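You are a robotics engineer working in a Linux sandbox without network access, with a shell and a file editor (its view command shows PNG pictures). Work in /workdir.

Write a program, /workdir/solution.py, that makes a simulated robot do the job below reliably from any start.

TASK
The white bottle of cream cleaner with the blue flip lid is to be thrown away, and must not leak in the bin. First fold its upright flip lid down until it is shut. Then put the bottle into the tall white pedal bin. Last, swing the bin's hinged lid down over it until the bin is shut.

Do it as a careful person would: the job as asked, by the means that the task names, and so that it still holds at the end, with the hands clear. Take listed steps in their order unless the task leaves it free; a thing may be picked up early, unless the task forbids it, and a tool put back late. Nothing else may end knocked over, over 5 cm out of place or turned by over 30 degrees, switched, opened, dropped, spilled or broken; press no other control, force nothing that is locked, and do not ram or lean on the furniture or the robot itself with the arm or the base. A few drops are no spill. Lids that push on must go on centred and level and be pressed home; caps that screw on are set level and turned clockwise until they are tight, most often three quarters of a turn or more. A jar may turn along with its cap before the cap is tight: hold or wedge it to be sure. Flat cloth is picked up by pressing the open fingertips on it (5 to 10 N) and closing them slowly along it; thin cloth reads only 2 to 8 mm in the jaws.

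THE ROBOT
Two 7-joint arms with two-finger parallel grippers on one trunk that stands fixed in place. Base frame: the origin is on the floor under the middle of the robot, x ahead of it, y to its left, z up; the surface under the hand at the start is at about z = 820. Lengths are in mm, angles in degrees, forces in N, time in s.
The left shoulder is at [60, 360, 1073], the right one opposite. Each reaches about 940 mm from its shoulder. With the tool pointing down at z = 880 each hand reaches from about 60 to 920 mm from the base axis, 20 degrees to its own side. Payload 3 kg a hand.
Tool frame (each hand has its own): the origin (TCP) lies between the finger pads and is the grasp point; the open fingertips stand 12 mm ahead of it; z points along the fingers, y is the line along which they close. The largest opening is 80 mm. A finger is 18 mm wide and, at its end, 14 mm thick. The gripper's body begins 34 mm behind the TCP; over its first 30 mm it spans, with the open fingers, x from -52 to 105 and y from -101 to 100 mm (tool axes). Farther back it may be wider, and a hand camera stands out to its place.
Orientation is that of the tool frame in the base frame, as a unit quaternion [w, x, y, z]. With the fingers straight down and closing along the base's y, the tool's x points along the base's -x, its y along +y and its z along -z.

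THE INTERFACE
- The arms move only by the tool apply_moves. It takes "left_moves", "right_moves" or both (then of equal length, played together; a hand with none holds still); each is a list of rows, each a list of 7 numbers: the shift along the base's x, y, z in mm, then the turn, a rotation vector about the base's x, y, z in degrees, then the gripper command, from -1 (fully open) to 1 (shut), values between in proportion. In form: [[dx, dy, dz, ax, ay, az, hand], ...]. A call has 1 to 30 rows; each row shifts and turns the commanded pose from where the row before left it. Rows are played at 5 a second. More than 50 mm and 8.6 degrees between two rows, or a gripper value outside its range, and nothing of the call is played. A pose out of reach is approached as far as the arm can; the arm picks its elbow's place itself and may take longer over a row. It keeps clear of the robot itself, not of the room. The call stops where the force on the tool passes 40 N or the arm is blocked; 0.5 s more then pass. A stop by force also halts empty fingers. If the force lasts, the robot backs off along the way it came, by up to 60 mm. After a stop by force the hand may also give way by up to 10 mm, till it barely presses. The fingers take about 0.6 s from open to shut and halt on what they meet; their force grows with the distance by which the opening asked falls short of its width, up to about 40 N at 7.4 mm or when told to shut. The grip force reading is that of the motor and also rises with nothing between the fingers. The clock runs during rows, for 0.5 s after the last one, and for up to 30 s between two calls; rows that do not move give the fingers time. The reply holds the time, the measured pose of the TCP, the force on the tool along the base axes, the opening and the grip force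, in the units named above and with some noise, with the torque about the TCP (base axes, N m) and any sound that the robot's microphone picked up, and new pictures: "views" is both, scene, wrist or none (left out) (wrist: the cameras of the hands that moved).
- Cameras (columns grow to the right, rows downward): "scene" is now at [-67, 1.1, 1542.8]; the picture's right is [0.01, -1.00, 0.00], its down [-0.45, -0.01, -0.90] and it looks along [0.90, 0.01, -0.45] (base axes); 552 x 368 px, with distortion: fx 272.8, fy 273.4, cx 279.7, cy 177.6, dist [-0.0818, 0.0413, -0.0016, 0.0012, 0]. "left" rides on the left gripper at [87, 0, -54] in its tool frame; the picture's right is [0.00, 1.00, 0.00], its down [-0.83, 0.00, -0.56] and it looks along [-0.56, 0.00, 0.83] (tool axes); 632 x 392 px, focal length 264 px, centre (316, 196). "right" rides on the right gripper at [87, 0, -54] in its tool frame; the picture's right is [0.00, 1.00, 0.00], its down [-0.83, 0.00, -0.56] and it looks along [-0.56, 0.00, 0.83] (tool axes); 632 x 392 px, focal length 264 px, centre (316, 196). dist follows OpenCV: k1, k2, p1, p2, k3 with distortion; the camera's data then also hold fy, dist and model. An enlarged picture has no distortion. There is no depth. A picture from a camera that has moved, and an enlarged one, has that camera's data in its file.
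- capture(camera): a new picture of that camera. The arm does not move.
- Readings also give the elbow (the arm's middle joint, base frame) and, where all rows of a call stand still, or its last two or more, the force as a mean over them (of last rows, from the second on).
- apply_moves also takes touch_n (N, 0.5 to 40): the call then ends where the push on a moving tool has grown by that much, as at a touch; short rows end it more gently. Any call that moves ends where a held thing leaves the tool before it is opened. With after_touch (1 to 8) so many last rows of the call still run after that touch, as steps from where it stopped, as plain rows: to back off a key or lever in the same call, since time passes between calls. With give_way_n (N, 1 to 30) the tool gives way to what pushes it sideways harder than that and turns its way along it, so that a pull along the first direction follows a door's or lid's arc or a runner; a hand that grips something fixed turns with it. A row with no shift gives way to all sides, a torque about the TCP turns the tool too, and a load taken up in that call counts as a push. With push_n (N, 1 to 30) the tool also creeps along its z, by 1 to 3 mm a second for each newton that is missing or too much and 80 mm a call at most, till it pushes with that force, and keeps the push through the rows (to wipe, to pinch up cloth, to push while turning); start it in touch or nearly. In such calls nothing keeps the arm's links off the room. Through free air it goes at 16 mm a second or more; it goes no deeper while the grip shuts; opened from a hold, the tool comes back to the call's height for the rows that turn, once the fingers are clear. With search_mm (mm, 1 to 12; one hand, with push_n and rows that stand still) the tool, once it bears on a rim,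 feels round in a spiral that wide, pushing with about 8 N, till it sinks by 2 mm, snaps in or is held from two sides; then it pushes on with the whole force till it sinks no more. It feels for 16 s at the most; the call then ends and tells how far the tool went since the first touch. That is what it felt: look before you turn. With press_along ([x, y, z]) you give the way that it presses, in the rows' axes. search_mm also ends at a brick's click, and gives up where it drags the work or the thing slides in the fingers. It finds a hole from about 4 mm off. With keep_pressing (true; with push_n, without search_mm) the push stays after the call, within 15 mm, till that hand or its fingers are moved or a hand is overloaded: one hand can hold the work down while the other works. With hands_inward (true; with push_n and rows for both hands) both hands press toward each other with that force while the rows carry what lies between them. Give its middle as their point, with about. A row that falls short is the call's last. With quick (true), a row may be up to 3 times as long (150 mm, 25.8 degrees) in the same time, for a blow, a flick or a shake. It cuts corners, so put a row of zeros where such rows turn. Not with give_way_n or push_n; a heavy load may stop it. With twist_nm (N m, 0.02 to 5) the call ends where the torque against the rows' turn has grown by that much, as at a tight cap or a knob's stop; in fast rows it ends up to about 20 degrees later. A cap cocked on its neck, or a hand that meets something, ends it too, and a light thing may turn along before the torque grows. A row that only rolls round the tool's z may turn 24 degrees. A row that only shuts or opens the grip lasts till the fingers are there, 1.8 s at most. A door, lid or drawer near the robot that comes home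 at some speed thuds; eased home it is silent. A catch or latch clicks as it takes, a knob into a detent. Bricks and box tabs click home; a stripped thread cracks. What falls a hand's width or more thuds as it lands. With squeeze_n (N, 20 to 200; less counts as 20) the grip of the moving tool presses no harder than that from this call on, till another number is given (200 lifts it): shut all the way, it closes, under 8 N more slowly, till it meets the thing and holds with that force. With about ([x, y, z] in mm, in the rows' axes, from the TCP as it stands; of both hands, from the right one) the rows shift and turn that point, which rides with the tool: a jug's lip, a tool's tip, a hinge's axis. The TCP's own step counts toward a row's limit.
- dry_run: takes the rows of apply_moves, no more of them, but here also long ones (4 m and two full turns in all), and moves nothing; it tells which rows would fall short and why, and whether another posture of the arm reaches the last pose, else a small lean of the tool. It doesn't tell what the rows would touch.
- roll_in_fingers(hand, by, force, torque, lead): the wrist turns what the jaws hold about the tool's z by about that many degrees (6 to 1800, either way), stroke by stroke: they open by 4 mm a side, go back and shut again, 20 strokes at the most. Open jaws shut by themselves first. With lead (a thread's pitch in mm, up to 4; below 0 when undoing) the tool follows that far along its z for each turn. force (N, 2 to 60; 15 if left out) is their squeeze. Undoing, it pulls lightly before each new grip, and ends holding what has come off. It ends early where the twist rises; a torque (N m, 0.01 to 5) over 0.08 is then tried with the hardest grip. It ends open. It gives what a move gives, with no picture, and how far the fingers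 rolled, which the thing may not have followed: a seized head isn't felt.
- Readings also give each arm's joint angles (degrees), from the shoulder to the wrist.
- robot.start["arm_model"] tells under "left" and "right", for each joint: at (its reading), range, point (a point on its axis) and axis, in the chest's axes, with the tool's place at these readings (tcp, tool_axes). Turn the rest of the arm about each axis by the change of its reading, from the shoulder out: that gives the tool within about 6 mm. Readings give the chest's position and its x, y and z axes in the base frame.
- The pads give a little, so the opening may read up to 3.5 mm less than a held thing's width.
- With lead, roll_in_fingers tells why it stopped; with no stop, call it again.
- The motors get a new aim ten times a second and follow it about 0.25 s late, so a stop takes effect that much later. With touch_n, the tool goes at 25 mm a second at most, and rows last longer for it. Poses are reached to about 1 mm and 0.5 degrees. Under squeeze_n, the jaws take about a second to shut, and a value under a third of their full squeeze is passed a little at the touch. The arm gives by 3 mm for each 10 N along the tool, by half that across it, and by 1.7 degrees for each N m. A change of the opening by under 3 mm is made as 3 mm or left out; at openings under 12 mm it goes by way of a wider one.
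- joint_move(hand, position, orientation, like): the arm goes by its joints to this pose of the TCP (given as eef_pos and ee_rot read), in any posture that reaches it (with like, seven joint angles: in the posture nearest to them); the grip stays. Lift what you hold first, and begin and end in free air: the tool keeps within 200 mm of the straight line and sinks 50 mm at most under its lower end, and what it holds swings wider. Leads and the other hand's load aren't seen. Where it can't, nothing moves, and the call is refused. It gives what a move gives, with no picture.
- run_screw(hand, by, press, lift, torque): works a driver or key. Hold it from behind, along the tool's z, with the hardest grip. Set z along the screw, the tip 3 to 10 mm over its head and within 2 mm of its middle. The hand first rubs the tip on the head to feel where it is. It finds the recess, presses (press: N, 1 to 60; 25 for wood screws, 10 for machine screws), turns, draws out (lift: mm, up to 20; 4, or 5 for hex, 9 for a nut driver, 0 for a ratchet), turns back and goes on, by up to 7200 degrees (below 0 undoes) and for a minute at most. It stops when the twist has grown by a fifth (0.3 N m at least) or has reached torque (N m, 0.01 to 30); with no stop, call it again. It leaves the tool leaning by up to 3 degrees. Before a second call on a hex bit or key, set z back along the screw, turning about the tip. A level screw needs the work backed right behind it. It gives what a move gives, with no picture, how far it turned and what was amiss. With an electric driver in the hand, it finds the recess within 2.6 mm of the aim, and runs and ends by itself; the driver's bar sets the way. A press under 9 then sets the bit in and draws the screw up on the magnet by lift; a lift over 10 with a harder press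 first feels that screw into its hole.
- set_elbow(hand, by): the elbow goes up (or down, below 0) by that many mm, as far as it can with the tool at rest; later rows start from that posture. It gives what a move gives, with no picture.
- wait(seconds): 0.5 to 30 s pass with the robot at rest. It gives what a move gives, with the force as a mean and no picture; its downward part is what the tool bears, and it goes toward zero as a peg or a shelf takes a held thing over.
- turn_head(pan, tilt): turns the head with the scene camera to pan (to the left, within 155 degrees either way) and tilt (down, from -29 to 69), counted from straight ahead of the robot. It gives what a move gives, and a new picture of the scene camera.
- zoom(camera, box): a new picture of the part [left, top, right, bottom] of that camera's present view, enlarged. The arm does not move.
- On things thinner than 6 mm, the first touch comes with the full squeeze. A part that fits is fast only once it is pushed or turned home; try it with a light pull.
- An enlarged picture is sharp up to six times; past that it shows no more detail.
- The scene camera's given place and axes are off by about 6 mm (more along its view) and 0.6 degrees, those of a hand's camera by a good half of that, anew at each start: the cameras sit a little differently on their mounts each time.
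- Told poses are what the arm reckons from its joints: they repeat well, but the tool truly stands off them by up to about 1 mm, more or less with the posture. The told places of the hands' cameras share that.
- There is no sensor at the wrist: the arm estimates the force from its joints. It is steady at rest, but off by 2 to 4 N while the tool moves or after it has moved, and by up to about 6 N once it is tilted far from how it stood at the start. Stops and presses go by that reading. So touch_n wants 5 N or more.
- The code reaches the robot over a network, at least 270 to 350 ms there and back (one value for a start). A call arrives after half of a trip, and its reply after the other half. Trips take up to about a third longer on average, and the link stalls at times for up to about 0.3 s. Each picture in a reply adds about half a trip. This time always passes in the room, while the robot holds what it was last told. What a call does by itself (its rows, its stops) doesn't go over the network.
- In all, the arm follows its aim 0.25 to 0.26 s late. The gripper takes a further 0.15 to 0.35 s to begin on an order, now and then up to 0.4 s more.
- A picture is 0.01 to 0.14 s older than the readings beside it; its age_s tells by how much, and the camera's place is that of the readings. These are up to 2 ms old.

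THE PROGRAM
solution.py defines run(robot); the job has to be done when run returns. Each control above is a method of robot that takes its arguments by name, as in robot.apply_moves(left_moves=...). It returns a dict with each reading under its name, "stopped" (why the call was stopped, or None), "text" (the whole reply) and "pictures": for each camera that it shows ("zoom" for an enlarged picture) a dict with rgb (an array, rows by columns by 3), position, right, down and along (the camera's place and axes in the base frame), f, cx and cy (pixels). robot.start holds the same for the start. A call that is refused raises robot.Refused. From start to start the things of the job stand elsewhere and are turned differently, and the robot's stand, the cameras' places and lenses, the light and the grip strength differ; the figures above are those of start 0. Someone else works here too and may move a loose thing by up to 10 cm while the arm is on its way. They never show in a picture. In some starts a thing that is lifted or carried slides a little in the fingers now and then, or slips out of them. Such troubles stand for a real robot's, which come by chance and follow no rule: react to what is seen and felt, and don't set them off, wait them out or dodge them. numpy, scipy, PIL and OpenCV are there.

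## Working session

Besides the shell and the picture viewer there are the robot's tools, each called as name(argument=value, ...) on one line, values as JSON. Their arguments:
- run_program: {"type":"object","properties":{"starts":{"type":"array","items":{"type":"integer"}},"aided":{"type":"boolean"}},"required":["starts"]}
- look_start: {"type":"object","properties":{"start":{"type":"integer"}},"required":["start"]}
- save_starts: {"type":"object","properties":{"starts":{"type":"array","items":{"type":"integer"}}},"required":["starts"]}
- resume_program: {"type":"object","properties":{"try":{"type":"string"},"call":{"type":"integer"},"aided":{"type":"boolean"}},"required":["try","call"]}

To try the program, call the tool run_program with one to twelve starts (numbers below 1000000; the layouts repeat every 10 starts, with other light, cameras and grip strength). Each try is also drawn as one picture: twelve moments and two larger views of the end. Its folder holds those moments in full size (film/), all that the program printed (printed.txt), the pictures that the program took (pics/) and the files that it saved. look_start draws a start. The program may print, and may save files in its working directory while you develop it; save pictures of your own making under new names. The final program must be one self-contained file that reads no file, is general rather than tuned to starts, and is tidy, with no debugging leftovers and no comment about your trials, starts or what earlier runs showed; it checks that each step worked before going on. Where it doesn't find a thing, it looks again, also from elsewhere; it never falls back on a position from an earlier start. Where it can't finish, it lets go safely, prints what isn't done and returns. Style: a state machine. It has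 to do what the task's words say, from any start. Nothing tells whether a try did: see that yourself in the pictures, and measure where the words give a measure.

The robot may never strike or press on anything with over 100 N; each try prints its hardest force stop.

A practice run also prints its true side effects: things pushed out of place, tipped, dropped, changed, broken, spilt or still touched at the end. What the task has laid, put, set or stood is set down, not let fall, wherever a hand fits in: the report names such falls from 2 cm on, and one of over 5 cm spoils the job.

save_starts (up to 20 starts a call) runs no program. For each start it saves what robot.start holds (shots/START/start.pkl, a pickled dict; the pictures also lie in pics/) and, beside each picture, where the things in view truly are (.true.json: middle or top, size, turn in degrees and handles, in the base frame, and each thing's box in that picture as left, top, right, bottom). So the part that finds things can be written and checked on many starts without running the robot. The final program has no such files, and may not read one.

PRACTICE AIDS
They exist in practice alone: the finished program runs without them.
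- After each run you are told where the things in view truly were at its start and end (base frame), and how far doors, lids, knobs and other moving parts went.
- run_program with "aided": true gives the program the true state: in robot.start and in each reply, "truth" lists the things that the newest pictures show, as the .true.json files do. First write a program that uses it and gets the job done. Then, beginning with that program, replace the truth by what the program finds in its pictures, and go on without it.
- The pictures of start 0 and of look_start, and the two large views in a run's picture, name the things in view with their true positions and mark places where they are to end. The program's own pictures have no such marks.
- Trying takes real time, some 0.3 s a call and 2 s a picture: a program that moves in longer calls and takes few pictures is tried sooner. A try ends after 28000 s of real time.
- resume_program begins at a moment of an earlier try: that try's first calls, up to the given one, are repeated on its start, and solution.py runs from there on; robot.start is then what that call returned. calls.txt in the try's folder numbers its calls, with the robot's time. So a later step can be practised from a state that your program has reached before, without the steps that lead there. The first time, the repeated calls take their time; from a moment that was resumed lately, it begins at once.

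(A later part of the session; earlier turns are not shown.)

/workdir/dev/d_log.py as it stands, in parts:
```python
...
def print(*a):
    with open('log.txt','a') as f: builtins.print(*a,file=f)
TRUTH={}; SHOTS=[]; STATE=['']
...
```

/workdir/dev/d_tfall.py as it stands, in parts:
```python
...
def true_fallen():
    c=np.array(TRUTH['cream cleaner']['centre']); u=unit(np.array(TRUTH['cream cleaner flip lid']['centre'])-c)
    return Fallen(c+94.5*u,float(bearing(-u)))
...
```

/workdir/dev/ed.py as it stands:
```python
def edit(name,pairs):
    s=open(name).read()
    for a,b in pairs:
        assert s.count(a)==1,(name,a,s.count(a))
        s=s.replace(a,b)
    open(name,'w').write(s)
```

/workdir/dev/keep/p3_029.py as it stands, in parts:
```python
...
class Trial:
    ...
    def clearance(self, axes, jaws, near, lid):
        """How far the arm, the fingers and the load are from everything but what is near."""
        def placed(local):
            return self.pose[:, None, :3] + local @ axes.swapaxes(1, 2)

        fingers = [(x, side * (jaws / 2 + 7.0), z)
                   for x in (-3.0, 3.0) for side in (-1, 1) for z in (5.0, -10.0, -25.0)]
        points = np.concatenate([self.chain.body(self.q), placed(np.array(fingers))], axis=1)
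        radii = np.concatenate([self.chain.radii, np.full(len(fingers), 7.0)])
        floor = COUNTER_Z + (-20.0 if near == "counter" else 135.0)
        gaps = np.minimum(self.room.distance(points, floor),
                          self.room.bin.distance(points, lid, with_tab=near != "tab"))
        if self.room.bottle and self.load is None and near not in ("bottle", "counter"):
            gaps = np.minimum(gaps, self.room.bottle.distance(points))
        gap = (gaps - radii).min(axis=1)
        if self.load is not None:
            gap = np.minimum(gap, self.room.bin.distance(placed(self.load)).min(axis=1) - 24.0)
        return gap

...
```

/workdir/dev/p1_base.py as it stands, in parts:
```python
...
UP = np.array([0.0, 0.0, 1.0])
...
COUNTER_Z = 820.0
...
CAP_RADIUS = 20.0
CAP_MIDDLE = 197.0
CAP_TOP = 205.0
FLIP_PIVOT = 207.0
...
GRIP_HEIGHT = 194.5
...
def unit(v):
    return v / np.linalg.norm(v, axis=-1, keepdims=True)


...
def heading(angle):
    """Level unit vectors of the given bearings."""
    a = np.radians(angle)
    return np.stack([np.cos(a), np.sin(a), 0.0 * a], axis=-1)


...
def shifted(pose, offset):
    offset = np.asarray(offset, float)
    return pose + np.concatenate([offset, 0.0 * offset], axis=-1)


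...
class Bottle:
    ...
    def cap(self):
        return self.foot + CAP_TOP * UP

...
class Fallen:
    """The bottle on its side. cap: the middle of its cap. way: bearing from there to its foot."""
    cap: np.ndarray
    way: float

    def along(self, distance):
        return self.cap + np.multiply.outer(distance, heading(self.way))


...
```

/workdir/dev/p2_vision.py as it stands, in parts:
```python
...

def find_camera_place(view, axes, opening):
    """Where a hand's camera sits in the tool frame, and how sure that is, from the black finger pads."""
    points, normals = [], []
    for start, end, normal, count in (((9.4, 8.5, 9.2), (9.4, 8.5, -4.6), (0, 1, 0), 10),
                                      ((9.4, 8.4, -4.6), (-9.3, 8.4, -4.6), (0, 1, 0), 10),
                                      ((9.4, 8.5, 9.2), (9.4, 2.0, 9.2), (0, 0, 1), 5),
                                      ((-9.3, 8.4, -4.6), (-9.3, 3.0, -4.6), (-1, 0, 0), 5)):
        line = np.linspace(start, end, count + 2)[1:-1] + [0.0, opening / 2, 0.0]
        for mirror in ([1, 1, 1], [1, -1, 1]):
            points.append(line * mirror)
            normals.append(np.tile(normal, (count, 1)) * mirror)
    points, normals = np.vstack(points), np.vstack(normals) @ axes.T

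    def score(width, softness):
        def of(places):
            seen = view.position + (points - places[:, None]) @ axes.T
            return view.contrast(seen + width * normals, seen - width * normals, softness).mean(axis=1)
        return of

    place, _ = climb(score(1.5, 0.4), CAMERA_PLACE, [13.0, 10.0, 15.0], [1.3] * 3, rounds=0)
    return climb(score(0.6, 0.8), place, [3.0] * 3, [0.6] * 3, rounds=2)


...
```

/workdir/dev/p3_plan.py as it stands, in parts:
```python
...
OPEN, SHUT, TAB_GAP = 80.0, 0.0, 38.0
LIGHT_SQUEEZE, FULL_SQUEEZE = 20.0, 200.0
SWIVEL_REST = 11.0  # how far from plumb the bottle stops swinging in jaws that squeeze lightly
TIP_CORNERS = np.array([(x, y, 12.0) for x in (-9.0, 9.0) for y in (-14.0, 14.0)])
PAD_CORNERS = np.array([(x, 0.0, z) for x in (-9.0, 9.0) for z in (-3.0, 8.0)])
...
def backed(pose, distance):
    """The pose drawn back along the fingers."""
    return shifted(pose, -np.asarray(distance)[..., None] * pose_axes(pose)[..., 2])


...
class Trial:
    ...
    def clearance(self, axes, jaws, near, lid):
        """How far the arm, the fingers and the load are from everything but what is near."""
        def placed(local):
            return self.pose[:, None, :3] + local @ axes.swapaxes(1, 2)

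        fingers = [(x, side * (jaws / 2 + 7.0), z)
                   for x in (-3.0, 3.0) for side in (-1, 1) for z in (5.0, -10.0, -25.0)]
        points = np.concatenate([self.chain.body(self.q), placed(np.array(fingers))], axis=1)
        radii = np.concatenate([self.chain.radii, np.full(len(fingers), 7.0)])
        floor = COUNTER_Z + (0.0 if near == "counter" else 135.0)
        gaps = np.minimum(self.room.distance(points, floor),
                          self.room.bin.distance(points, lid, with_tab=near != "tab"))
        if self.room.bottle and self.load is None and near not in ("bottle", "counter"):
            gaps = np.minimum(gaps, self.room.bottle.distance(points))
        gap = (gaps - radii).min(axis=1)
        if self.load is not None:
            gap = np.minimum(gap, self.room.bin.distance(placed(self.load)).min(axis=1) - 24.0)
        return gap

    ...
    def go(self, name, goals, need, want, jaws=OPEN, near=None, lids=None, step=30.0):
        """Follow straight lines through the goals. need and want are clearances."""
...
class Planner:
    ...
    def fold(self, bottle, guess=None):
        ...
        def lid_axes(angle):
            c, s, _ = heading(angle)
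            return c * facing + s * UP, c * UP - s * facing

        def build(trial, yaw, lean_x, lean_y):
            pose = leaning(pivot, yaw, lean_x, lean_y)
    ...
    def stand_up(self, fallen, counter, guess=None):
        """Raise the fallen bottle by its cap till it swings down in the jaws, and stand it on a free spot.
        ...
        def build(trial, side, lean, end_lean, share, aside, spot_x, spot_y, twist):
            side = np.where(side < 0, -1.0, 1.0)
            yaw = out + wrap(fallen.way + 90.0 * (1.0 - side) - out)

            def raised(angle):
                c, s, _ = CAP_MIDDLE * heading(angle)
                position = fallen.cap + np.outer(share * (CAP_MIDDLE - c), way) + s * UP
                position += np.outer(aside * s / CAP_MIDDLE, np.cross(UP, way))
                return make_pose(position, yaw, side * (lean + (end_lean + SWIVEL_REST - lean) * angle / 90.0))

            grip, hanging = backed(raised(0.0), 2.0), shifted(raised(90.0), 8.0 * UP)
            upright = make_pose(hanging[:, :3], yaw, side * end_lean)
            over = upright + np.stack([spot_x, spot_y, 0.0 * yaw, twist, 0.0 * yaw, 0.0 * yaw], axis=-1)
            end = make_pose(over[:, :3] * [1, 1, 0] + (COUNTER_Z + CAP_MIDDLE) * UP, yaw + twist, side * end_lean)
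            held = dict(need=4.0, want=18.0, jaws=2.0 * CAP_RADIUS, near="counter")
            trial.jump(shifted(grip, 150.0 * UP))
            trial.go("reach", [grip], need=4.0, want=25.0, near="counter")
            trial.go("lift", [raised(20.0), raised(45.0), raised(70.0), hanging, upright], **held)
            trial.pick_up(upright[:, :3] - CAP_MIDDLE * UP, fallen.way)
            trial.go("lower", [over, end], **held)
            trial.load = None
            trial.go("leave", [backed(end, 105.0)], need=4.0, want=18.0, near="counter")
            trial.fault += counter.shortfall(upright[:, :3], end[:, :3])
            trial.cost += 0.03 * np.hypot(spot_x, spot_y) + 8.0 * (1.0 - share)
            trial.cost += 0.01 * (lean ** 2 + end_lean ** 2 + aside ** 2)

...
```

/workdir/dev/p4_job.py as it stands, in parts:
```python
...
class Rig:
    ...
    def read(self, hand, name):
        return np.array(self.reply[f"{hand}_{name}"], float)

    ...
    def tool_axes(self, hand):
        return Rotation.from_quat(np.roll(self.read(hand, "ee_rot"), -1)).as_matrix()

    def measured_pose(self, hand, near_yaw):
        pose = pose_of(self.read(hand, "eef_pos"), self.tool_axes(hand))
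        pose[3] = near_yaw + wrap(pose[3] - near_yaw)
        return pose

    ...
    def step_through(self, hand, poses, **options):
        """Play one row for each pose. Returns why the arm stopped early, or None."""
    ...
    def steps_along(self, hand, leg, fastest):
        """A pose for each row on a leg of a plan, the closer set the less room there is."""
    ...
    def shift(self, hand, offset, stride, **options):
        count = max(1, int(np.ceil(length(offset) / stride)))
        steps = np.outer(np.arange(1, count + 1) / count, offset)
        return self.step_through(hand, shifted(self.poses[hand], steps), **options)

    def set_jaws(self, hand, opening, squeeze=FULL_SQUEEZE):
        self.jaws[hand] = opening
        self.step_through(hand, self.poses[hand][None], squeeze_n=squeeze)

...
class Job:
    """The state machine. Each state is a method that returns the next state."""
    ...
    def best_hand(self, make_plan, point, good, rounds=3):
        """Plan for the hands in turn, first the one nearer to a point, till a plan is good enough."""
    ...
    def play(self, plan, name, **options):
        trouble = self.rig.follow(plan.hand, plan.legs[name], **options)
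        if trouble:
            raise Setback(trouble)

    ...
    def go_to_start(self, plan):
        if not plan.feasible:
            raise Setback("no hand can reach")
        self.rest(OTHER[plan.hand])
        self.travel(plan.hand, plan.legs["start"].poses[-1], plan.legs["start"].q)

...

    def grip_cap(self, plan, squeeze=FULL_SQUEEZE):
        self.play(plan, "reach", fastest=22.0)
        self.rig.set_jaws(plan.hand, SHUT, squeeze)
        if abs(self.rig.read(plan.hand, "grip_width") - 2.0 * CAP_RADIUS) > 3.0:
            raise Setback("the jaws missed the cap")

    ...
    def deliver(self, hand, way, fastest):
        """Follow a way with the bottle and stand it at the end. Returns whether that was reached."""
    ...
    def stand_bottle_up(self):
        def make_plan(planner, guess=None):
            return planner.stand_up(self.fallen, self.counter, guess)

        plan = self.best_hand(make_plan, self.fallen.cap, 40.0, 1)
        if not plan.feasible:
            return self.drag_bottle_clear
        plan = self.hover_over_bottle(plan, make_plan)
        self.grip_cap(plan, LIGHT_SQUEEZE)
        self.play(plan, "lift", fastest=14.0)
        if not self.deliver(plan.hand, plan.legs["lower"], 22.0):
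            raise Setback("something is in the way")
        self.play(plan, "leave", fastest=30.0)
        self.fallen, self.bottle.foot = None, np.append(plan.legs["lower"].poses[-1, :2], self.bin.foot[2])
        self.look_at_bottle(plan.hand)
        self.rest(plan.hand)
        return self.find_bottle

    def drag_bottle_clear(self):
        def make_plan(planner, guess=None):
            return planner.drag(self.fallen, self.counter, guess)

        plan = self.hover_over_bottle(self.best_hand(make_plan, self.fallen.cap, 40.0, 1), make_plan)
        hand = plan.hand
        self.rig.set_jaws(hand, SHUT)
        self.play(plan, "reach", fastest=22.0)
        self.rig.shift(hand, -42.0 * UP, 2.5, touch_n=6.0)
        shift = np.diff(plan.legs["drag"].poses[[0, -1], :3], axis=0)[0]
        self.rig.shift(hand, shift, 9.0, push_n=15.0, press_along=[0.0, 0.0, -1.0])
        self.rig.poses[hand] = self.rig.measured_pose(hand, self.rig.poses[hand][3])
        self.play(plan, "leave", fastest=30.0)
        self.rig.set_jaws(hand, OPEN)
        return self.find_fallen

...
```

```bash
cd /workdir; cat > lg.py <<'E'
import sys,re,glob
f=sorted(glob.glob(f'/workdir/runs/{sys.argv[1]}*/log.txt'))[0]; want=sys.argv[2].split(',') if len(sys.argv)>2 else None; st=''
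for l in open(f).read().split('\n'):
    if l.startswith('STATE'): st=l[6:]
    if l.startswith(('STATE','Setback','NOTE','Not done','Done','Traceback')) or not want or any(w in st for w in want):
        if l.startswith('    EST') or 'plan route' in l: continue
        l=re.sub(r' q \[.*?\]','',l); l=re.sub(r' bin \[.*','',l); l=re.sub(r' +',' ',l)
        print(l[:190])
E
python3 lg.py 030 fallen,stand,drag
```

```text
NOTE resumed from /workdir/runs/029_start219/shots.pkl
STATE draw_back
STATE find_bin
STATE look_into_bin
STATE find_bottle
STATE find_fallen
 plan view_of right cost 15.0 fault 0.0 t 0.1 start:62 [5, 2, 15, 380]
 #20 [88.1] right 10r p [ 468.7 -113.4 1104.9] F [-0.1, 1.0, -0.9] w 79.7 0.1 
 #21 capture {'camera': 'right'}
 plan view_of left cost 14.9 fault 0.0 t 0.1 start:95 [-1, -1, 15, 380]
 #22 [92.3] right 9r p [ 300. -429.5 1299.7] F [0.7, 2.1, -1.8] w 79.7 0.2 
 #23 [95.7] left 9r p [ 307.7 74.9 1104.6] F [-0.5, -0.8, 0.0] w 80.1 0.0 
 #24 capture {'camera': 'left'}
 plan view_of right cost 15.8 fault 0.0 t 0.1 start:45 [7, 8, 15, 381]
 #25 [99.3] left 9r p [ 298.7 430.2 1300.1] F [-0.7, -0.1, -0.6] w 80.1 0.1 
 #26 [102.7] right 12r p [ 700.3 -102. 1104.2] F [1.3, 2.2, -1.5] w 79.7 0.0 
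 #27 capture {'camera': 'right'}
STATE stand_bottle_up
 plan stand_up left cost 71.7 fault 137.4 t 1.6 start:-22 reach:-49 lift:-48 lower:17 leave:116 [0, -1, 6, 1, 7, -54, -124, 3]
 plan stand_up right cost 72.4 fault 96.0 t 1.7 start:-24 reach:-25 lift:-30 lower:20 leave:77 [1, -10, 1, 1, 15, -46, -49, 3]
STATE drag_bottle_clear
 plan drag left cost 92.1 fault 18.6 t 0.9 start:1 reach:1 press:-2 drag:9 leave:85 [-41, 25, 20, -175, -146]
 plan drag right cost 18.7 fault 0.0 t 0.9 start:21 reach:21 press:21 drag:34 leave:90 [86, 16, -32, -119, -128]
 #28 [113.5] right 14r p [ 626.1 -18.1 1016.9] F [-0.4, -0.3, -3.1] w 79.7 0.0 
 #29 capture {'camera': 'right'}
 plan drag right cost 16.3 fault 0.0 t 0.9 start:21 reach:21 press:21 drag:36 leave:90 [86, 16, -32, -118, -127]
 #30 [116.9] right 1r p [ 626.1 -18.8 1017. ] F [-0.6, 0.1, -4.0] w 0.0 32.6 
 #31 [118.7] right 5r p [626. -18.9 927.3] F [0.3, 1.7, -2.7] w 0.0 32.5 
 #32 [122.2] right 17r p [626. -19.1 900.8] F [-0.9, 1.2, -2.0] w 0.0 32.7 stopped in row 13 (right hand): the force on the tool changed by as much as was 
 #33 [127.0] right 20r p [ 507.9 -146.7 850.1] F [-1.6, -0.8, -4.8] w 0.0 32.2 
 TRUTH bottle [508.0, -66.0, 844.0] tilt 90 flip 0.0
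 #34 [129.1] right 6r p [ 509.4 -146.6 1017. ] F [-0.7, 0.4, -2.2] w 0.0 32.8 
 TRUTH bottle [509.0, -69.0, 843.0] tilt 90 flip 0.0
 #35 [130.8] right 1r p [ 509.7 -146.6 1017.2] F [-1.3, 1.2, -3.6] w 79.6 0.0 
STATE find_fallen
 plan view_of right cost 14.3 fault 0.0 t 0.1 start:100 [86, 0, 15, 380]
 #36 [133.1] right 7r p [ 520. -150.4 1106.3] F [0.7, 2.7, -1.4] w 79.6 0.1 
 #37 capture {'camera': 'right'}
STATE stand_bottle_up
 plan stand_up right cost 67.2 fault 91.1 t 1.8 start:-22 reach:-22 lift:-30 lower:107 leave:100 [0, 3, 0, 1, 4, 39, -62, -31]
 plan stand_up left cost 87.7 fault 109.3 t 1.6 start:-32 reach:-32 lift:-27 lower:65 leave:19 [0, -12, -17, 1, 35, 42, -78, -20]
STATE drag_bottle_clear
 plan drag right cost 5.8 fault 0.0 t 0.9 start:30 reach:39 press:39 drag:46 leave:76 [83, -1, 1, -9, -90]
 #38 [139.5] right 3r p [513.2 -66.8 998.8] F [0.7, 2.4, -1.4] w 79.6 0.1 
 #39 capture {'camera': 'right'}
 plan drag right cost 4.9 fault 0.0 t 0.8 start:30 reach:39 press:39 drag:46 leave:76 [83, -1, 1, -9, -89]
 #40 [142.8] right 1r p [513.6 -67. 998.8] F [0.4, 1.4, -2.3] w 0.0 32.6 
 #41 [144.6] right 5r p [513. -67. 908.] F [-0.7, 3.3, 0.4] w 0.0 32.8 
 #42 [148.5] right 17r p [512.9 -66.5 878. ] F [0.1, 1.2, -1.8] w 0.0 32.4 stopped in row 15 (right hand): the force on the tool changed by as much as was 
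 #43 [151.3] right 10r p [ 506.5 -152.6 878.2] F [1.4, 7.0, 14.5] w 0.0 32.2 
 TRUTH bottle [503.0, -154.0, 843.0] tilt 90 flip 0.2
 #44 [153.2] right 5r p [ 501.7 -159.8 989.8] F [-0.2, 1.9, -2.6] w 0.0 32.6 
 TRUTH bottle [502.0, -154.0, 843.0] tilt 90 flip 0.0
 #45 [155.0] right 1r p [ 501.7 -159.7 990. ] F [0.6, 0.5, -2.2] w 79.6 0.0 
STATE find_fallen
 plan view_of right cost 13.7 fault 0.0 t 0.1 start:100 [85, 0, 15, 380]
 #46 [156.7] right 3r p [ 517.1 -154. 1097.2] F [1.4, 2.6, -1.3] w 79.6 0.0 
 #47 capture {'camera': 'right'}
STATE stand_bottle_up
 plan stand_up right cost 11.6 fault 0.0 t 1.6 start:28 reach:13 lift:35 lower:99 leave:99 [-1, 1, 1, 1, 0, 23, 4, 4]
 #48 [161.5] right 9r p [ 583.9 -114.3 987.3] F [0.0, 2.4, -1.8] w 79.6 0.0 
 #49 capture {'camera': 'right'}
 plan stand_up right cost 9.6 fault 0.0 t 1.4 start:28 reach:13 lift:35 lower:102 leave:102 [-1, 0, 0, 1, 0, 17, 1, 4]
 #50 [164.7] right 1r p [ 584. -114.6 987. ] F [-0.4, 1.3, -0.8] w 79.6 0.1 
 #51 [167.1] right 8r p [ 584.2 -114.1 837.7] F [0.8, 1.5, -1.9] w 79.6 0.1 
 #52 [170.4] right 1r p [ 584.2 -114.4 837.7] F [1.0, 1.2, -1.6] w 39.4 20.6 
 TRUTH bottle [502.0, -155.0, 843.0] tilt 90 flip 0.0
 #53 [172.0] right 25r p [ 574.6 -119. 896. ] F [-0.7, 1.4, -1.2] w 36.0 0.1 stopped in row 5 (right hand): the held thing left the tool; the commanded pose 
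 TRUTH bottle [500.0, -156.0, 843.0] tilt 90 flip 0.0
Setback in stand_bottle_up: stopped in row 5 (right hand): the held thing left the tool; the commanded pose is now the measured one
STATE get_clear
STATE find_bin
STATE look_into_bin
STATE find_bottle
STATE find_fallen
 plan view_of right cost 15.0 fault 0.0 t 0.1 start:55 [1, 2, 15, 380]
 #77 [206.3] right 10r p [ 467.7 -107.8 1105.4] F [0.8, 0.5, -1.9] w 79.6 0.0 
 #78 capture {'camera': 'right'}
STATE stand_bottle_up
 plan stand_up right cost 10.9 fault 0.0 t 1.5 start:28 reach:13 lift:35 lower:76 leave:74 [0, 0, 0, 1, 0, 18, 0, 0]
 #79 [210.4] right 5r p [ 585.6 -112.7 994.9] F [-1.0, 2.2, -2.5] w 79.6 0.1 
 #80 capture {'camera': 'right'}
 plan stand_up right cost 9.6 fault 0.0 t 1.4 start:28 reach:13 lift:35 lower:70 leave:68 [0, 0, 0, 1, 0, 18, 0, -2]
 #81 [214.9] right 8r p [ 585.5 -112.5 845.1] F [-1.1, 1.3, -2.0] w 79.6 0.1 
 #82 [218.2] right 1r p [ 585.7 -113.5 845.4] F [0.1, 1.4, -4.0] w 39.4 20.4 
 TRUTH bottle [500.0, -156.0, 843.0] tilt 90 flip 0.0
 #83 [224.0] right 25r p [ 409.8 -202.7 1048.9] F [1.0, 1.4, -9.1] w 39.4 20.7 
 TRUTH bottle [425.0, -196.0, 934.0] tilt 4 flip 0.7
 #84 [225.3] right 2r p [ 431.4 -202. 1037.3] F [-0.2, 2.6, 11.8] w 39.4 20.8 
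 TRUTH bottle [443.0, -197.0, 923.0] tilt 1 flip -0.0
 #85 [226.8] right 7r p [ 432.1 -201.9 1036.8] F [1.3, 0.4, -8.0] w 39.4 20.6 stopped in row 3 (right hand): the force on the tool changed by as much as was a
 TRUTH bottle [442.0, -197.0, 923.0] tilt 1 flip 0.2
 #86 [228.2] right 1r p [ 432.2 -201.8 1036.9] F [0.6, 1.8, -2.0] w 79.4 0.1 
 TRUTH bottle [442.0, -197.0, 923.0] tilt 0 flip -0.0
 #87 [229.7] right 3r p [ 428.3 -204.2 1122.2] F [1.7, 2.2, -2.9] w 79.4 0.0 
 #88 capture {'camera': 'right'}
 #89 [232.7] right 7r p [ 299.8 -430.2 1299.3] F [0.0, 0.8, -1.8] w 79.4 0.0 
STATE find_bottle
STATE fold_flip_lid
STATE choose_hand
STATE put_in_bin
STATE look_into_bin
STATE shut_bin
STATE find_bin
Done.
```

View /workdir/runs/030_start219/film.png

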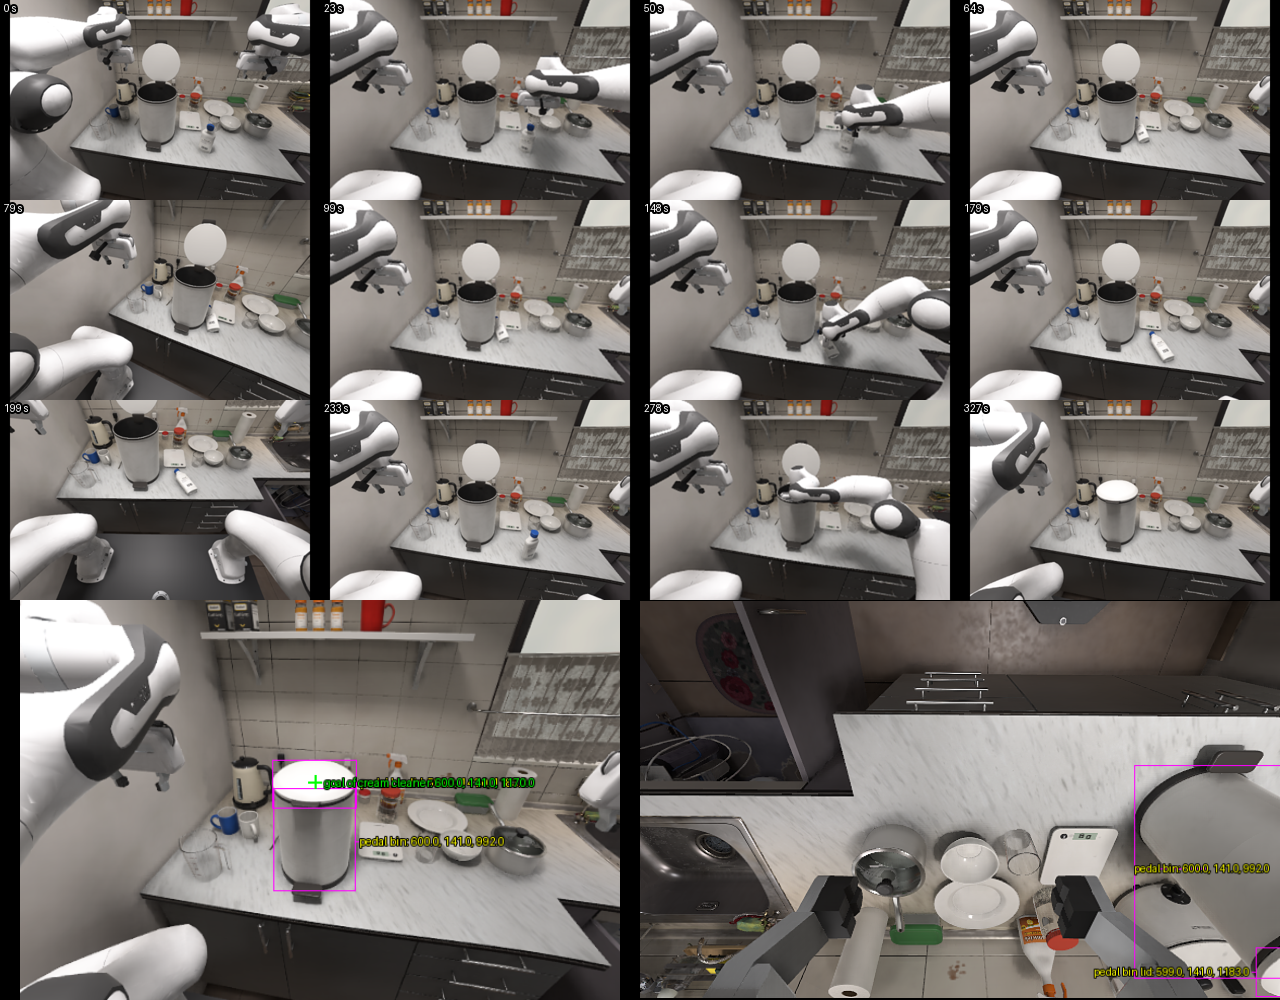

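```bash
cd /workdir/dev; python3 - <<'E'
from ed import edit
edit('p4_job.py',[('''        self.rig.poses[hand] = self.rig.measured_pose(hand, self.rig.poses[hand][3])
        self.play(plan, "leave", fastest=30.0)
        self.rig.set_jaws(hand, OPEN)
''','''        self.rig.shift(hand, 130.0 * UP, 30.0)
        self.rig.set_jaws(hand, OPEN)
        self.rig.poses[hand] = self.rig.measured_pose(hand, self.rig.poses[hand][3])
''')])
E
cat > x_swivel.py <<'E'

def _where(self,hand,tag):
    b=TRUTH['cream cleaner']; c=np.array(b['centre']); u=unit(np.array(TRUTH['cream cleaner flip lid']['centre'])-c)
    rel=self.rig.read(hand,'eef_pos')-c; R=self.rig.tool_axes(hand)
    print('NOTE',tag,'h %.1f'%(102.5+rel@u),'off %.1f'%(rel@np.cross(R[:,1],u)),'tilt',b['tilt'],'rel %.0f'%np.degrees(np.arctan2(-u@R[:,0],-u@R[:,2])),'foot',b['foot_top_z'][0],'flip',TRUTH['cream cleaner flip lid']['now'],'w',self.rig.read(hand,'grip_width'),self.rig.read(hand,'grasp_force'))
def _exp(self):
    for squeeze,dh,dz in EXP:
        f=true_fallen(); f.cap=f.along(dh)+dz*UP; self.fallen=f
        plan=self.best_hand(lambda p:p.stand_up(self.fallen,self.counter),f.cap,40.,1); hand=plan.hand
        self.go_to_start(plan); self.grip_cap(plan,squeeze); print('NOTE ---',squeeze,dh,dz,plan.settings); _where(self,hand,'grip')
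        P=self.rig.steps_along(hand,plan.legs['lift'],14.); ok=True
        for i in range(0,len(P),5):
            t=self.rig.step_through(hand,P[i:i+5]); _where(self,hand,i)
            if t: ok=False; break
        if ok:
            self.rig.step_through(hand,P[::-1][:-1]); _where(self,hand,'back')
        self.rig.set_jaws(hand,OPEN); self.rig.shift(hand,150*UP,30.)
        if TRUTH['cream cleaner']['tilt']<45: break
    self.bin=self.bottle=None
Job.stand_bottle_up=_exp
def _ff(self): self.fallen=true_fallen(); return self.stand_bottle_up
Job.find_bottle=_ff
EXP=[(200,0,0),(20,0,0),(200,5,0),(200,3,-4)]
E
tail -3 ../runs/026_start46/calls.txt; ./mk.sh p1_base.py p2_vision.py p3_plan.py p4_job.py d_log.py d_tfall.py d_resume.py x_swivel.py; grep -n "thud" ../runs/026_start46/log.txt | cut -c1-60
```

```text
38 77.3 s capture
39 77.7 s zoom
40 78.2 s zoom
55:  #29 [59.3] right 17r p [ 645.4  -11.2 1380. ] F [-0.3, 
```

resume_program(try="026_start46", call=40, aided=true)

```text
start 46: the program ran to its end; ended at 202 s after 55 calls; force stops 1, the hardest at 44 N; side effects: none; picture: runs/031_start46/film.png
truly, at the start (base frame, mm): cream cleaner flip lid middle [717.0, -219.0, 1046.0], turned to 100.0 degrees (shut 0.0, open 150.0); cream cleaner middle [696.0, -202.0, 923.0], turned -129.0 degrees; pedal bin middle [680.0, 86.0, 992.0], turned -11.0 degrees; pedal bin lid middle [707.0, 231.0, 1294.0], turned to 94.0 degrees (shut 0.0, open 94.0)
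truly, at the end (base frame, mm): cream cleaner flip lid middle [731.0, -425.0, 843.0], turned to 0.0 degrees (shut 0.0, open 150.0); cream cleaner middle [699.0, -322.0, 843.0], turned 18.0 degrees; pedal bin middle [680.0, 86.0, 992.0], turned -11.0 degrees; pedal bin lid middle [707.0, 231.0, 1294.0], turned to 94.0 degrees (shut 0.0, open 94.0); saucepan lid middle [932.0, -550.0, 935.0], turned 0.0 degrees; cereal bowl middle [930.0, -350.0, 854.0], turned -90.0 degrees; tumbler middle [900.0, -220.0, 866.0], turned -90.0 degrees; saucepan middle [1015.0, -550.0, 869.0], turned 0.0 degrees; top drawer of the left unit middle [890.0, -400.0, 700.0], slid to 0.0 (shut 0.0, open 635.0); kitchen scale tare button middle [874.0, -105.0, 839.0], slid to -0.0 (shut 0.0, open 2.0); pedal middle [653.0, -61.0, 859.0], turned to -0.0 degrees (shut 0.0, open 6.0)
truly, parts that move: cream cleaner flip lid turns from 0 (shut) to 150 (open) degrees: 100 at the start, -0 to 100 on the way, 0 at the end; pedal bin lid turns from 0 (shut) to 94 (open) degrees: 94 at the start, 94 to 94 on the way, 94 at the end; pedal turns from 0 (shut) to 6 (open) degrees: -0 at the start, -0 to -0 on the way, -0 at the end; top drawer of the left unit slides from 0 (shut) to 635 (open) mm: 0 at the start, 0 to 0 on the way, 0 at the end; kitchen scale tare button slides from 0 (shut) to 2 (open) mm: -0 at the start, -0 to -0 on the way, -0 at the end; second drawer of the left unit slides from 0 (shut) to 635 (open) mm: 0 at the start, 0 to 0 on the way, 0 at the end
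```

```bash
cd /workdir; python3 lg.py 031 zzz | grep -v STATE
```

```text
NOTE resumed from /workdir/runs/026_start46/shots.pkl
NOTE --- 200 0 0 [-0.3 0.8 3.1 0.8 0.4 -3.3 4.5 2. ]
NOTE grip h 197.2 off -2.6 tilt 90 rel 89 foot 820.0 flip -0.0 w 39.3 31.5
NOTE 0 h 199.1 off -4.5 tilt 69 rel 65 foot 818.0 flip -0.0 w 39.5 30.9
NOTE 5 h 201.2 off -6.4 tilt 48 rel 42 foot 817.0 flip 0.0 w 39.5 30.8
NOTE 10 h 205.0 off -8.4 tilt 25 rel 15 foot 818.0 flip -0.0 w 39.5 31.2
NOTE 15 h 208.9 off -8.9 tilt 4 rel -9 foot 834.0 flip 0.0 w 39.5 30.8
NOTE 20 h 208.7 off -9.0 tilt 6 rel -9 foot 838.0 flip 0.2 w 39.5 31.0
NOTE back h 202.4 off -8.8 tilt 19 rel 11 foot 818.0 flip -0.0 w 39.5 31.1
NOTE --- 20 0 0 [-0.1 -0.6 -0.7 1. -0.4 -0. -0.1 2.5]
NOTE grip h 194.2 off -3.1 tilt 90 rel 90 foot 820.0 flip 0.0 w 39.3 19.2
NOTE 0 h 195.2 off -3.9 tilt 69 rel 68 foot 815.0 flip -0.0 w 39.3 18.5
NOTE 5 h 197.3 off -6.4 tilt 49 rel 44 foot 814.0 flip 0.1 w 39.3 18.9
NOTE 10 h 200.3 off -9.8 tilt 27 rel 20 foot 816.0 flip 0.1 w 39.2 18.6
NOTE 15 h 205.1 off -12.8 tilt 1 rel -10 foot 833.0 flip 0.5 w 39.1 18.4
NOTE 20 h 203.8 off -12.3 tilt 2 rel -1 foot 844.0 flip 0.7 w 39.3 19.7
NOTE back h 192.7 off -37.9 tilt 90 rel 89 foot 819.0 flip 0.0 w 15.3 0.0
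NOTE --- 200 5 0 [-0.3 1. 1. 1. 4. -0.6 -2.7 9.4]
NOTE grip h 191.8 off -1.6 tilt 90 rel 89 foot 820.0 flip 0.0 w 39.3 31.3
NOTE 0 h 193.1 off -4.0 tilt 69 rel 66 foot 816.0 flip -0.0 w 39.3 30.7
NOTE 5 h 196.3 off -4.8 tilt 48 rel 42 foot 815.0 flip 0.3 w 39.3 30.1
NOTE 10 h 197.6 off -7.9 tilt 26 rel 18 foot 816.0 flip 0.0 w 39.1 29.5
NOTE 15 h 201.0 off -9.5 tilt 6 rel -4 foot 834.0 flip 0.0 w 39.2 30.1
NOTE 20 h 200.7 off -10.0 tilt 3 rel -4 foot 846.0 flip 0.1 w 39.2 30.3
NOTE back h 191.0 off -12.1 tilt 85 rel 83 foot 815.0 flip -0.0 w 38.9 30.2
NOTE --- 200 3 -4 [-1. 0.3 -3.6 1. -0.4 0.2 2.3 3.4]
NOTE grip h 194.5 off 2.8 tilt 90 rel 90 foot 820.0 flip 0.0 w 39.2 30.7
NOTE 0 h 192.9 off 0.7 tilt 69 rel 67 foot 817.0 flip -0.0 w 39.3 31.3
NOTE 5 h 194.8 off -0.4 tilt 48 rel 45 foot 817.0 flip -0.0 w 39.5 30.8
NOTE 10 h 195.7 off -1.1 tilt 25 rel 20 foot 817.0 flip -0.0 w 39.3 31.0
NOTE 15 h 197.1 off -1.1 tilt 8 rel 1 foot 835.0 flip -0.0 w 39.1 30.5
NOTE 20 h 196.3 off -1.8 tilt 2 rel 1 foot 846.0 flip -0.0 w 39.1 31.2
NOTE back h 195.1 off -0.4 tilt 83 rel 81 foot 815.0 flip -0.0 w 39.1 29.9
Not done: the flip lid is not shut; the bottle is not in the bin; the bin is not shut
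```

```bash
cd /workdir/dev; python3 - <<'E'
from ed import edit
edit('p3_plan.py',[('''LIGHT_SQUEEZE, FULL_SQUEEZE = 20.0, 200.0
SWIVEL_REST = 11.0  # how far from plumb the bottle stops swinging in jaws that squeeze lightly
''','''SWIVEL_REST = 8.0  # how far from plumb the bottle stops when it swings down in the jaws
'''),
('''                c, s, _ = CAP_MIDDLE * heading(angle)
                position = fallen.cap + np.outer(share * (CAP_MIDDLE - c), way) + s * UP
                position += np.outer(aside * s / CAP_MIDDLE, np.cross(UP, way))
''','''                c, s, _ = heading(angle)
                position = fallen.cap + np.outer(share * (1.0 - c), way) * GRIP_HEIGHT + s * GRIP_HEIGHT * UP
                position += np.outer(aside * s, np.cross(UP, way))
'''),
('backed(raised(0.0), 2.0), shifted(raised(90.0), 8.0 * UP)','backed(raised(0.0), -3.0), shifted(raised(90.0), 8.0 * UP)'),
('(COUNTER_Z + CAP_MIDDLE) * UP','(COUNTER_Z + GRIP_HEIGHT) * UP'),
('upright[:, :3] - CAP_MIDDLE * UP','upright[:, :3] - GRIP_HEIGHT * UP'),
('trial.go("reach", [grip], need=4.0, want=25.0, near="counter")','trial.go("reach", [grip], need=1.0, want=20.0, near="counter")'),
('floor = COUNTER_Z + (0.0 if','floor = COUNTER_Z + (-20.0 if'),
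])
edit('p1_base.py',[('CAP_MIDDLE = 197.0\n',''),('cap: the middle of its cap. way','cap: the point to grip in its cap. way')])
edit('p4_job.py',[('''opening, squeeze=FULL_SQUEEZE):''','opening):'),(', squeeze_n=squeeze',''),('plan, squeeze=FULL_SQUEEZE):','plan):'),('SHUT, squeeze)','SHUT)'),(', LIGHT_SQUEEZE',''),
('''        self.play(plan, "lift", fastest=14.0)
        if not self.deliver(plan.hand, plan.legs["lower"], 22.0):
''','''        self.play(plan, "lift", fastest=14.0)
        if not self.deliver(plan.hand, plan.legs["lower"], 22.0):
''')])
edit('d_tfall.py',[('94.5*u','92.0*u')])
edit('p3_plan.py',[('need=1.0, want=20.0','need=4.0, want=20.0')])
E
cat > d_until.py <<'E'

# ---- dev: stop once the bottle stands again ----
def _halt(self):
    print('NOTE halt',TRUTH['cream cleaner']['centre'],TRUTH['cream cleaner']['tilt'],'flip',TRUTH['cream cleaner flip lid']['now']); self.bin=self.bottle=None
_sb=Job.stand_bottle_up; STOOD=[]
def _sb2(self):
    r=_sb(self); STOOD.append(1); return r
_sb2.__name__='stand_bottle_up'; Job.stand_bottle_up=_sb2
_fl=Job.fold_flip_lid
def _fl2(self): return _halt(self) if STOOD else _fl(self)
_fl2.__name__='fold_flip_lid'; Job.fold_flip_lid=_fl2
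E
./mk.sh p1_base.py p2_vision.py p3_plan.py p4_job.py d_log.py d_tfall.py d_resume.py d_until.py; for s in 41 44 55; do tail -1 ../runs/026_start$s/calls.txt; done
```

```text
49 122.4 s zoom
55 128.6 s zoom
40 82.9 s zoom
```

resume_program(try="029_start212", call=28, aided=true)

```text
start 212: the program ran to its end; ended at 128 s after 43 calls; force stops 0; side effects: none; picture: runs/032_start212/film.png
truly, at the start (base frame, mm): cream cleaner flip lid middle [420.0, -313.0, 1046.0], turned to 100.0 degrees (shut 0.0, open 150.0); cream cleaner middle [429.0, -287.0, 923.0], turned 161.0 degrees; pedal bin middle [500.0, 140.0, 992.0], turned -90.0 degrees; pedal bin lid middle [648.0, 140.0, 1294.0], turned to 94.0 degrees (shut 0.0, open 94.0); spice jar middle [875.0, 253.0, 1620.0], turned -82.0 degrees; kettle lid middle [881.0, 545.0, 1035.0], turned to -0.0 degrees (shut 0.0, open 82.0)
truly, at the end (base frame, mm): cream cleaner flip lid middle [449.0, -134.0, 1030.0], turned to -0.0 degrees (shut 0.0, open 150.0); cream cleaner middle [448.0, -134.0, 923.0], turned 167.0 degrees; pedal bin middle [500.0, 140.0, 992.0], turned -90.0 degrees; pedal bin lid middle [648.0, 140.0, 1294.0], turned to 94.0 degrees (shut 0.0, open 94.0); measuring jug middle [400.0, 505.0, 892.0], turned -90.0 degrees
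truly, parts that move: cream cleaner flip lid turns from 0 (shut) to 150 (open) degrees: 100 at the start, -0 to 100 on the way, -0 at the end; pedal bin lid turns from 0 (shut) to 94 (open) degrees: 94 at the start, 94 to 94 on the way, 94 at the end; kettle lid turns from 0 (shut) to 82 (open) degrees: -0 at the start, -0 to -0 on the way, -0 at the end; kitchen scale tare button slides from 0 (shut) to 2 (open) mm: -0 at the start, -0 to -0 on the way, -0 at the end; top drawer of the left unit slides from 0 (shut) to 635 (open) mm: 0 at the start, 0 to 0 on the way, 0 at the end; pedal turns from 0 (shut) to 6 (open) degrees: -0 at the start, -0 to -0 on the way, -0 at the end; dial turns from 0 (shut) to 355 (open) degrees: 0 at the start, 0 to 0 on the way, 0 at the end; rice cooker heat dial turns from 210 (shut) to 0 (open) degrees: 210 at the start, 210 to 210 on the way, 210 at the end
```

resume_program(try="029_start220", call=28, aided=true)

```text
start 220: the program ran to its end; ended at 586 s after 308 calls; force stops 0; side effects: none; picture: runs/033_start220/film.png
truly, at the start (base frame, mm): cream cleaner flip lid middle [629.0, -266.0, 1046.0], turned to 100.0 degrees (shut 0.0, open 150.0); cream cleaner middle [621.0, -292.0, 923.0], turned -17.0 degrees; pedal bin middle [684.0, 177.0, 992.0], turned 5.0 degrees; pedal bin lid middle [671.0, 324.0, 1294.0], turned to 94.0 degrees (shut 0.0, open 94.0)
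truly, at the end (base frame, mm): cream cleaner flip lid middle [687.0, -484.0, 843.0], turned to 0.0 degrees (shut 0.0, open 150.0); cream cleaner middle [745.0, -576.0, 843.0], turned 32.0 degrees; pedal bin middle [684.0, 177.0, 992.0], turned 5.0 degrees; pedal bin lid middle [671.0, 324.0, 1294.0], turned to 94.0 degrees (shut 0.0, open 94.0)
truly, parts that move: cream cleaner flip lid turns from 0 (shut) to 150 (open) degrees: 100 at the start, -0 to 100 on the way, 0 at the end; pedal bin lid turns from 0 (shut) to 94 (open) degrees: 94 at the start, 94 to 94 on the way, 94 at the end; pedal turns from 0 (shut) to 6 (open) degrees: -0 at the start, -0 to -0 on the way, -0 at the end; kitchen scale tare button slides from 0 (shut) to 2 (open) mm: -0 at the start, -0 to -0 on the way, -0 at the end; top drawer of the left unit slides from 0 (shut) to 635 (open) mm: 0 at the start, 0 to 0 on the way, 0 at the end; right double base unit door turns from 0 (shut) to 82 (open) degrees: 0 at the start, 0 to 0 on the way, 0 at the end; second drawer of the left unit slides from 0 (shut) to 635 (open) mm: 0 at the start, 0 to 0 on the way, 0 at the end
```

resume_program(try="021_start39", call=28, aided=true)

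```text
start 39: the program ran to its end; ended at 124 s after 42 calls; force stops 0; side effects: none; picture: runs/034_start39/film.png
truly, at the start (base frame, mm): cream cleaner flip lid middle [467.0, -176.0, 1046.0], turned to 100.0 degrees (shut 0.0, open 150.0); cream cleaner middle [492.0, -186.0, 923.0], turned 69.0 degrees; pedal bin middle [600.0, 140.0, 992.0], turned -90.0 degrees; pedal bin lid middle [748.0, 140.0, 1294.0], turned to 94.0 degrees (shut 0.0, open 94.0)
truly, at the end (base frame, mm): cream cleaner flip lid middle [419.0, -33.0, 1030.0], turned to -0.0 degrees (shut 0.0, open 150.0); cream cleaner middle [419.0, -33.0, 923.0], turned 163.0 degrees; pedal bin middle [600.0, 140.0, 992.0], turned -90.0 degrees; pedal bin lid middle [748.0, 140.0, 1294.0], turned to 94.0 degrees (shut 0.0, open 94.0)
truly, parts that move: cream cleaner flip lid turns from 0 (shut) to 150 (open) degrees: 100 at the start, -0 to 100 on the way, -0 at the end; pedal bin lid turns from 0 (shut) to 94 (open) degrees: 94 at the start, 94 to 94 on the way, 94 at the end; kitchen scale tare button slides from 0 (shut) to 2 (open) mm: -0 at the start, -0 to -0 on the way, -0 at the end; pedal turns from 0 (shut) to 6 (open) degrees: -0 at the start, -0 to -0 on the way, -0 at the end
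```

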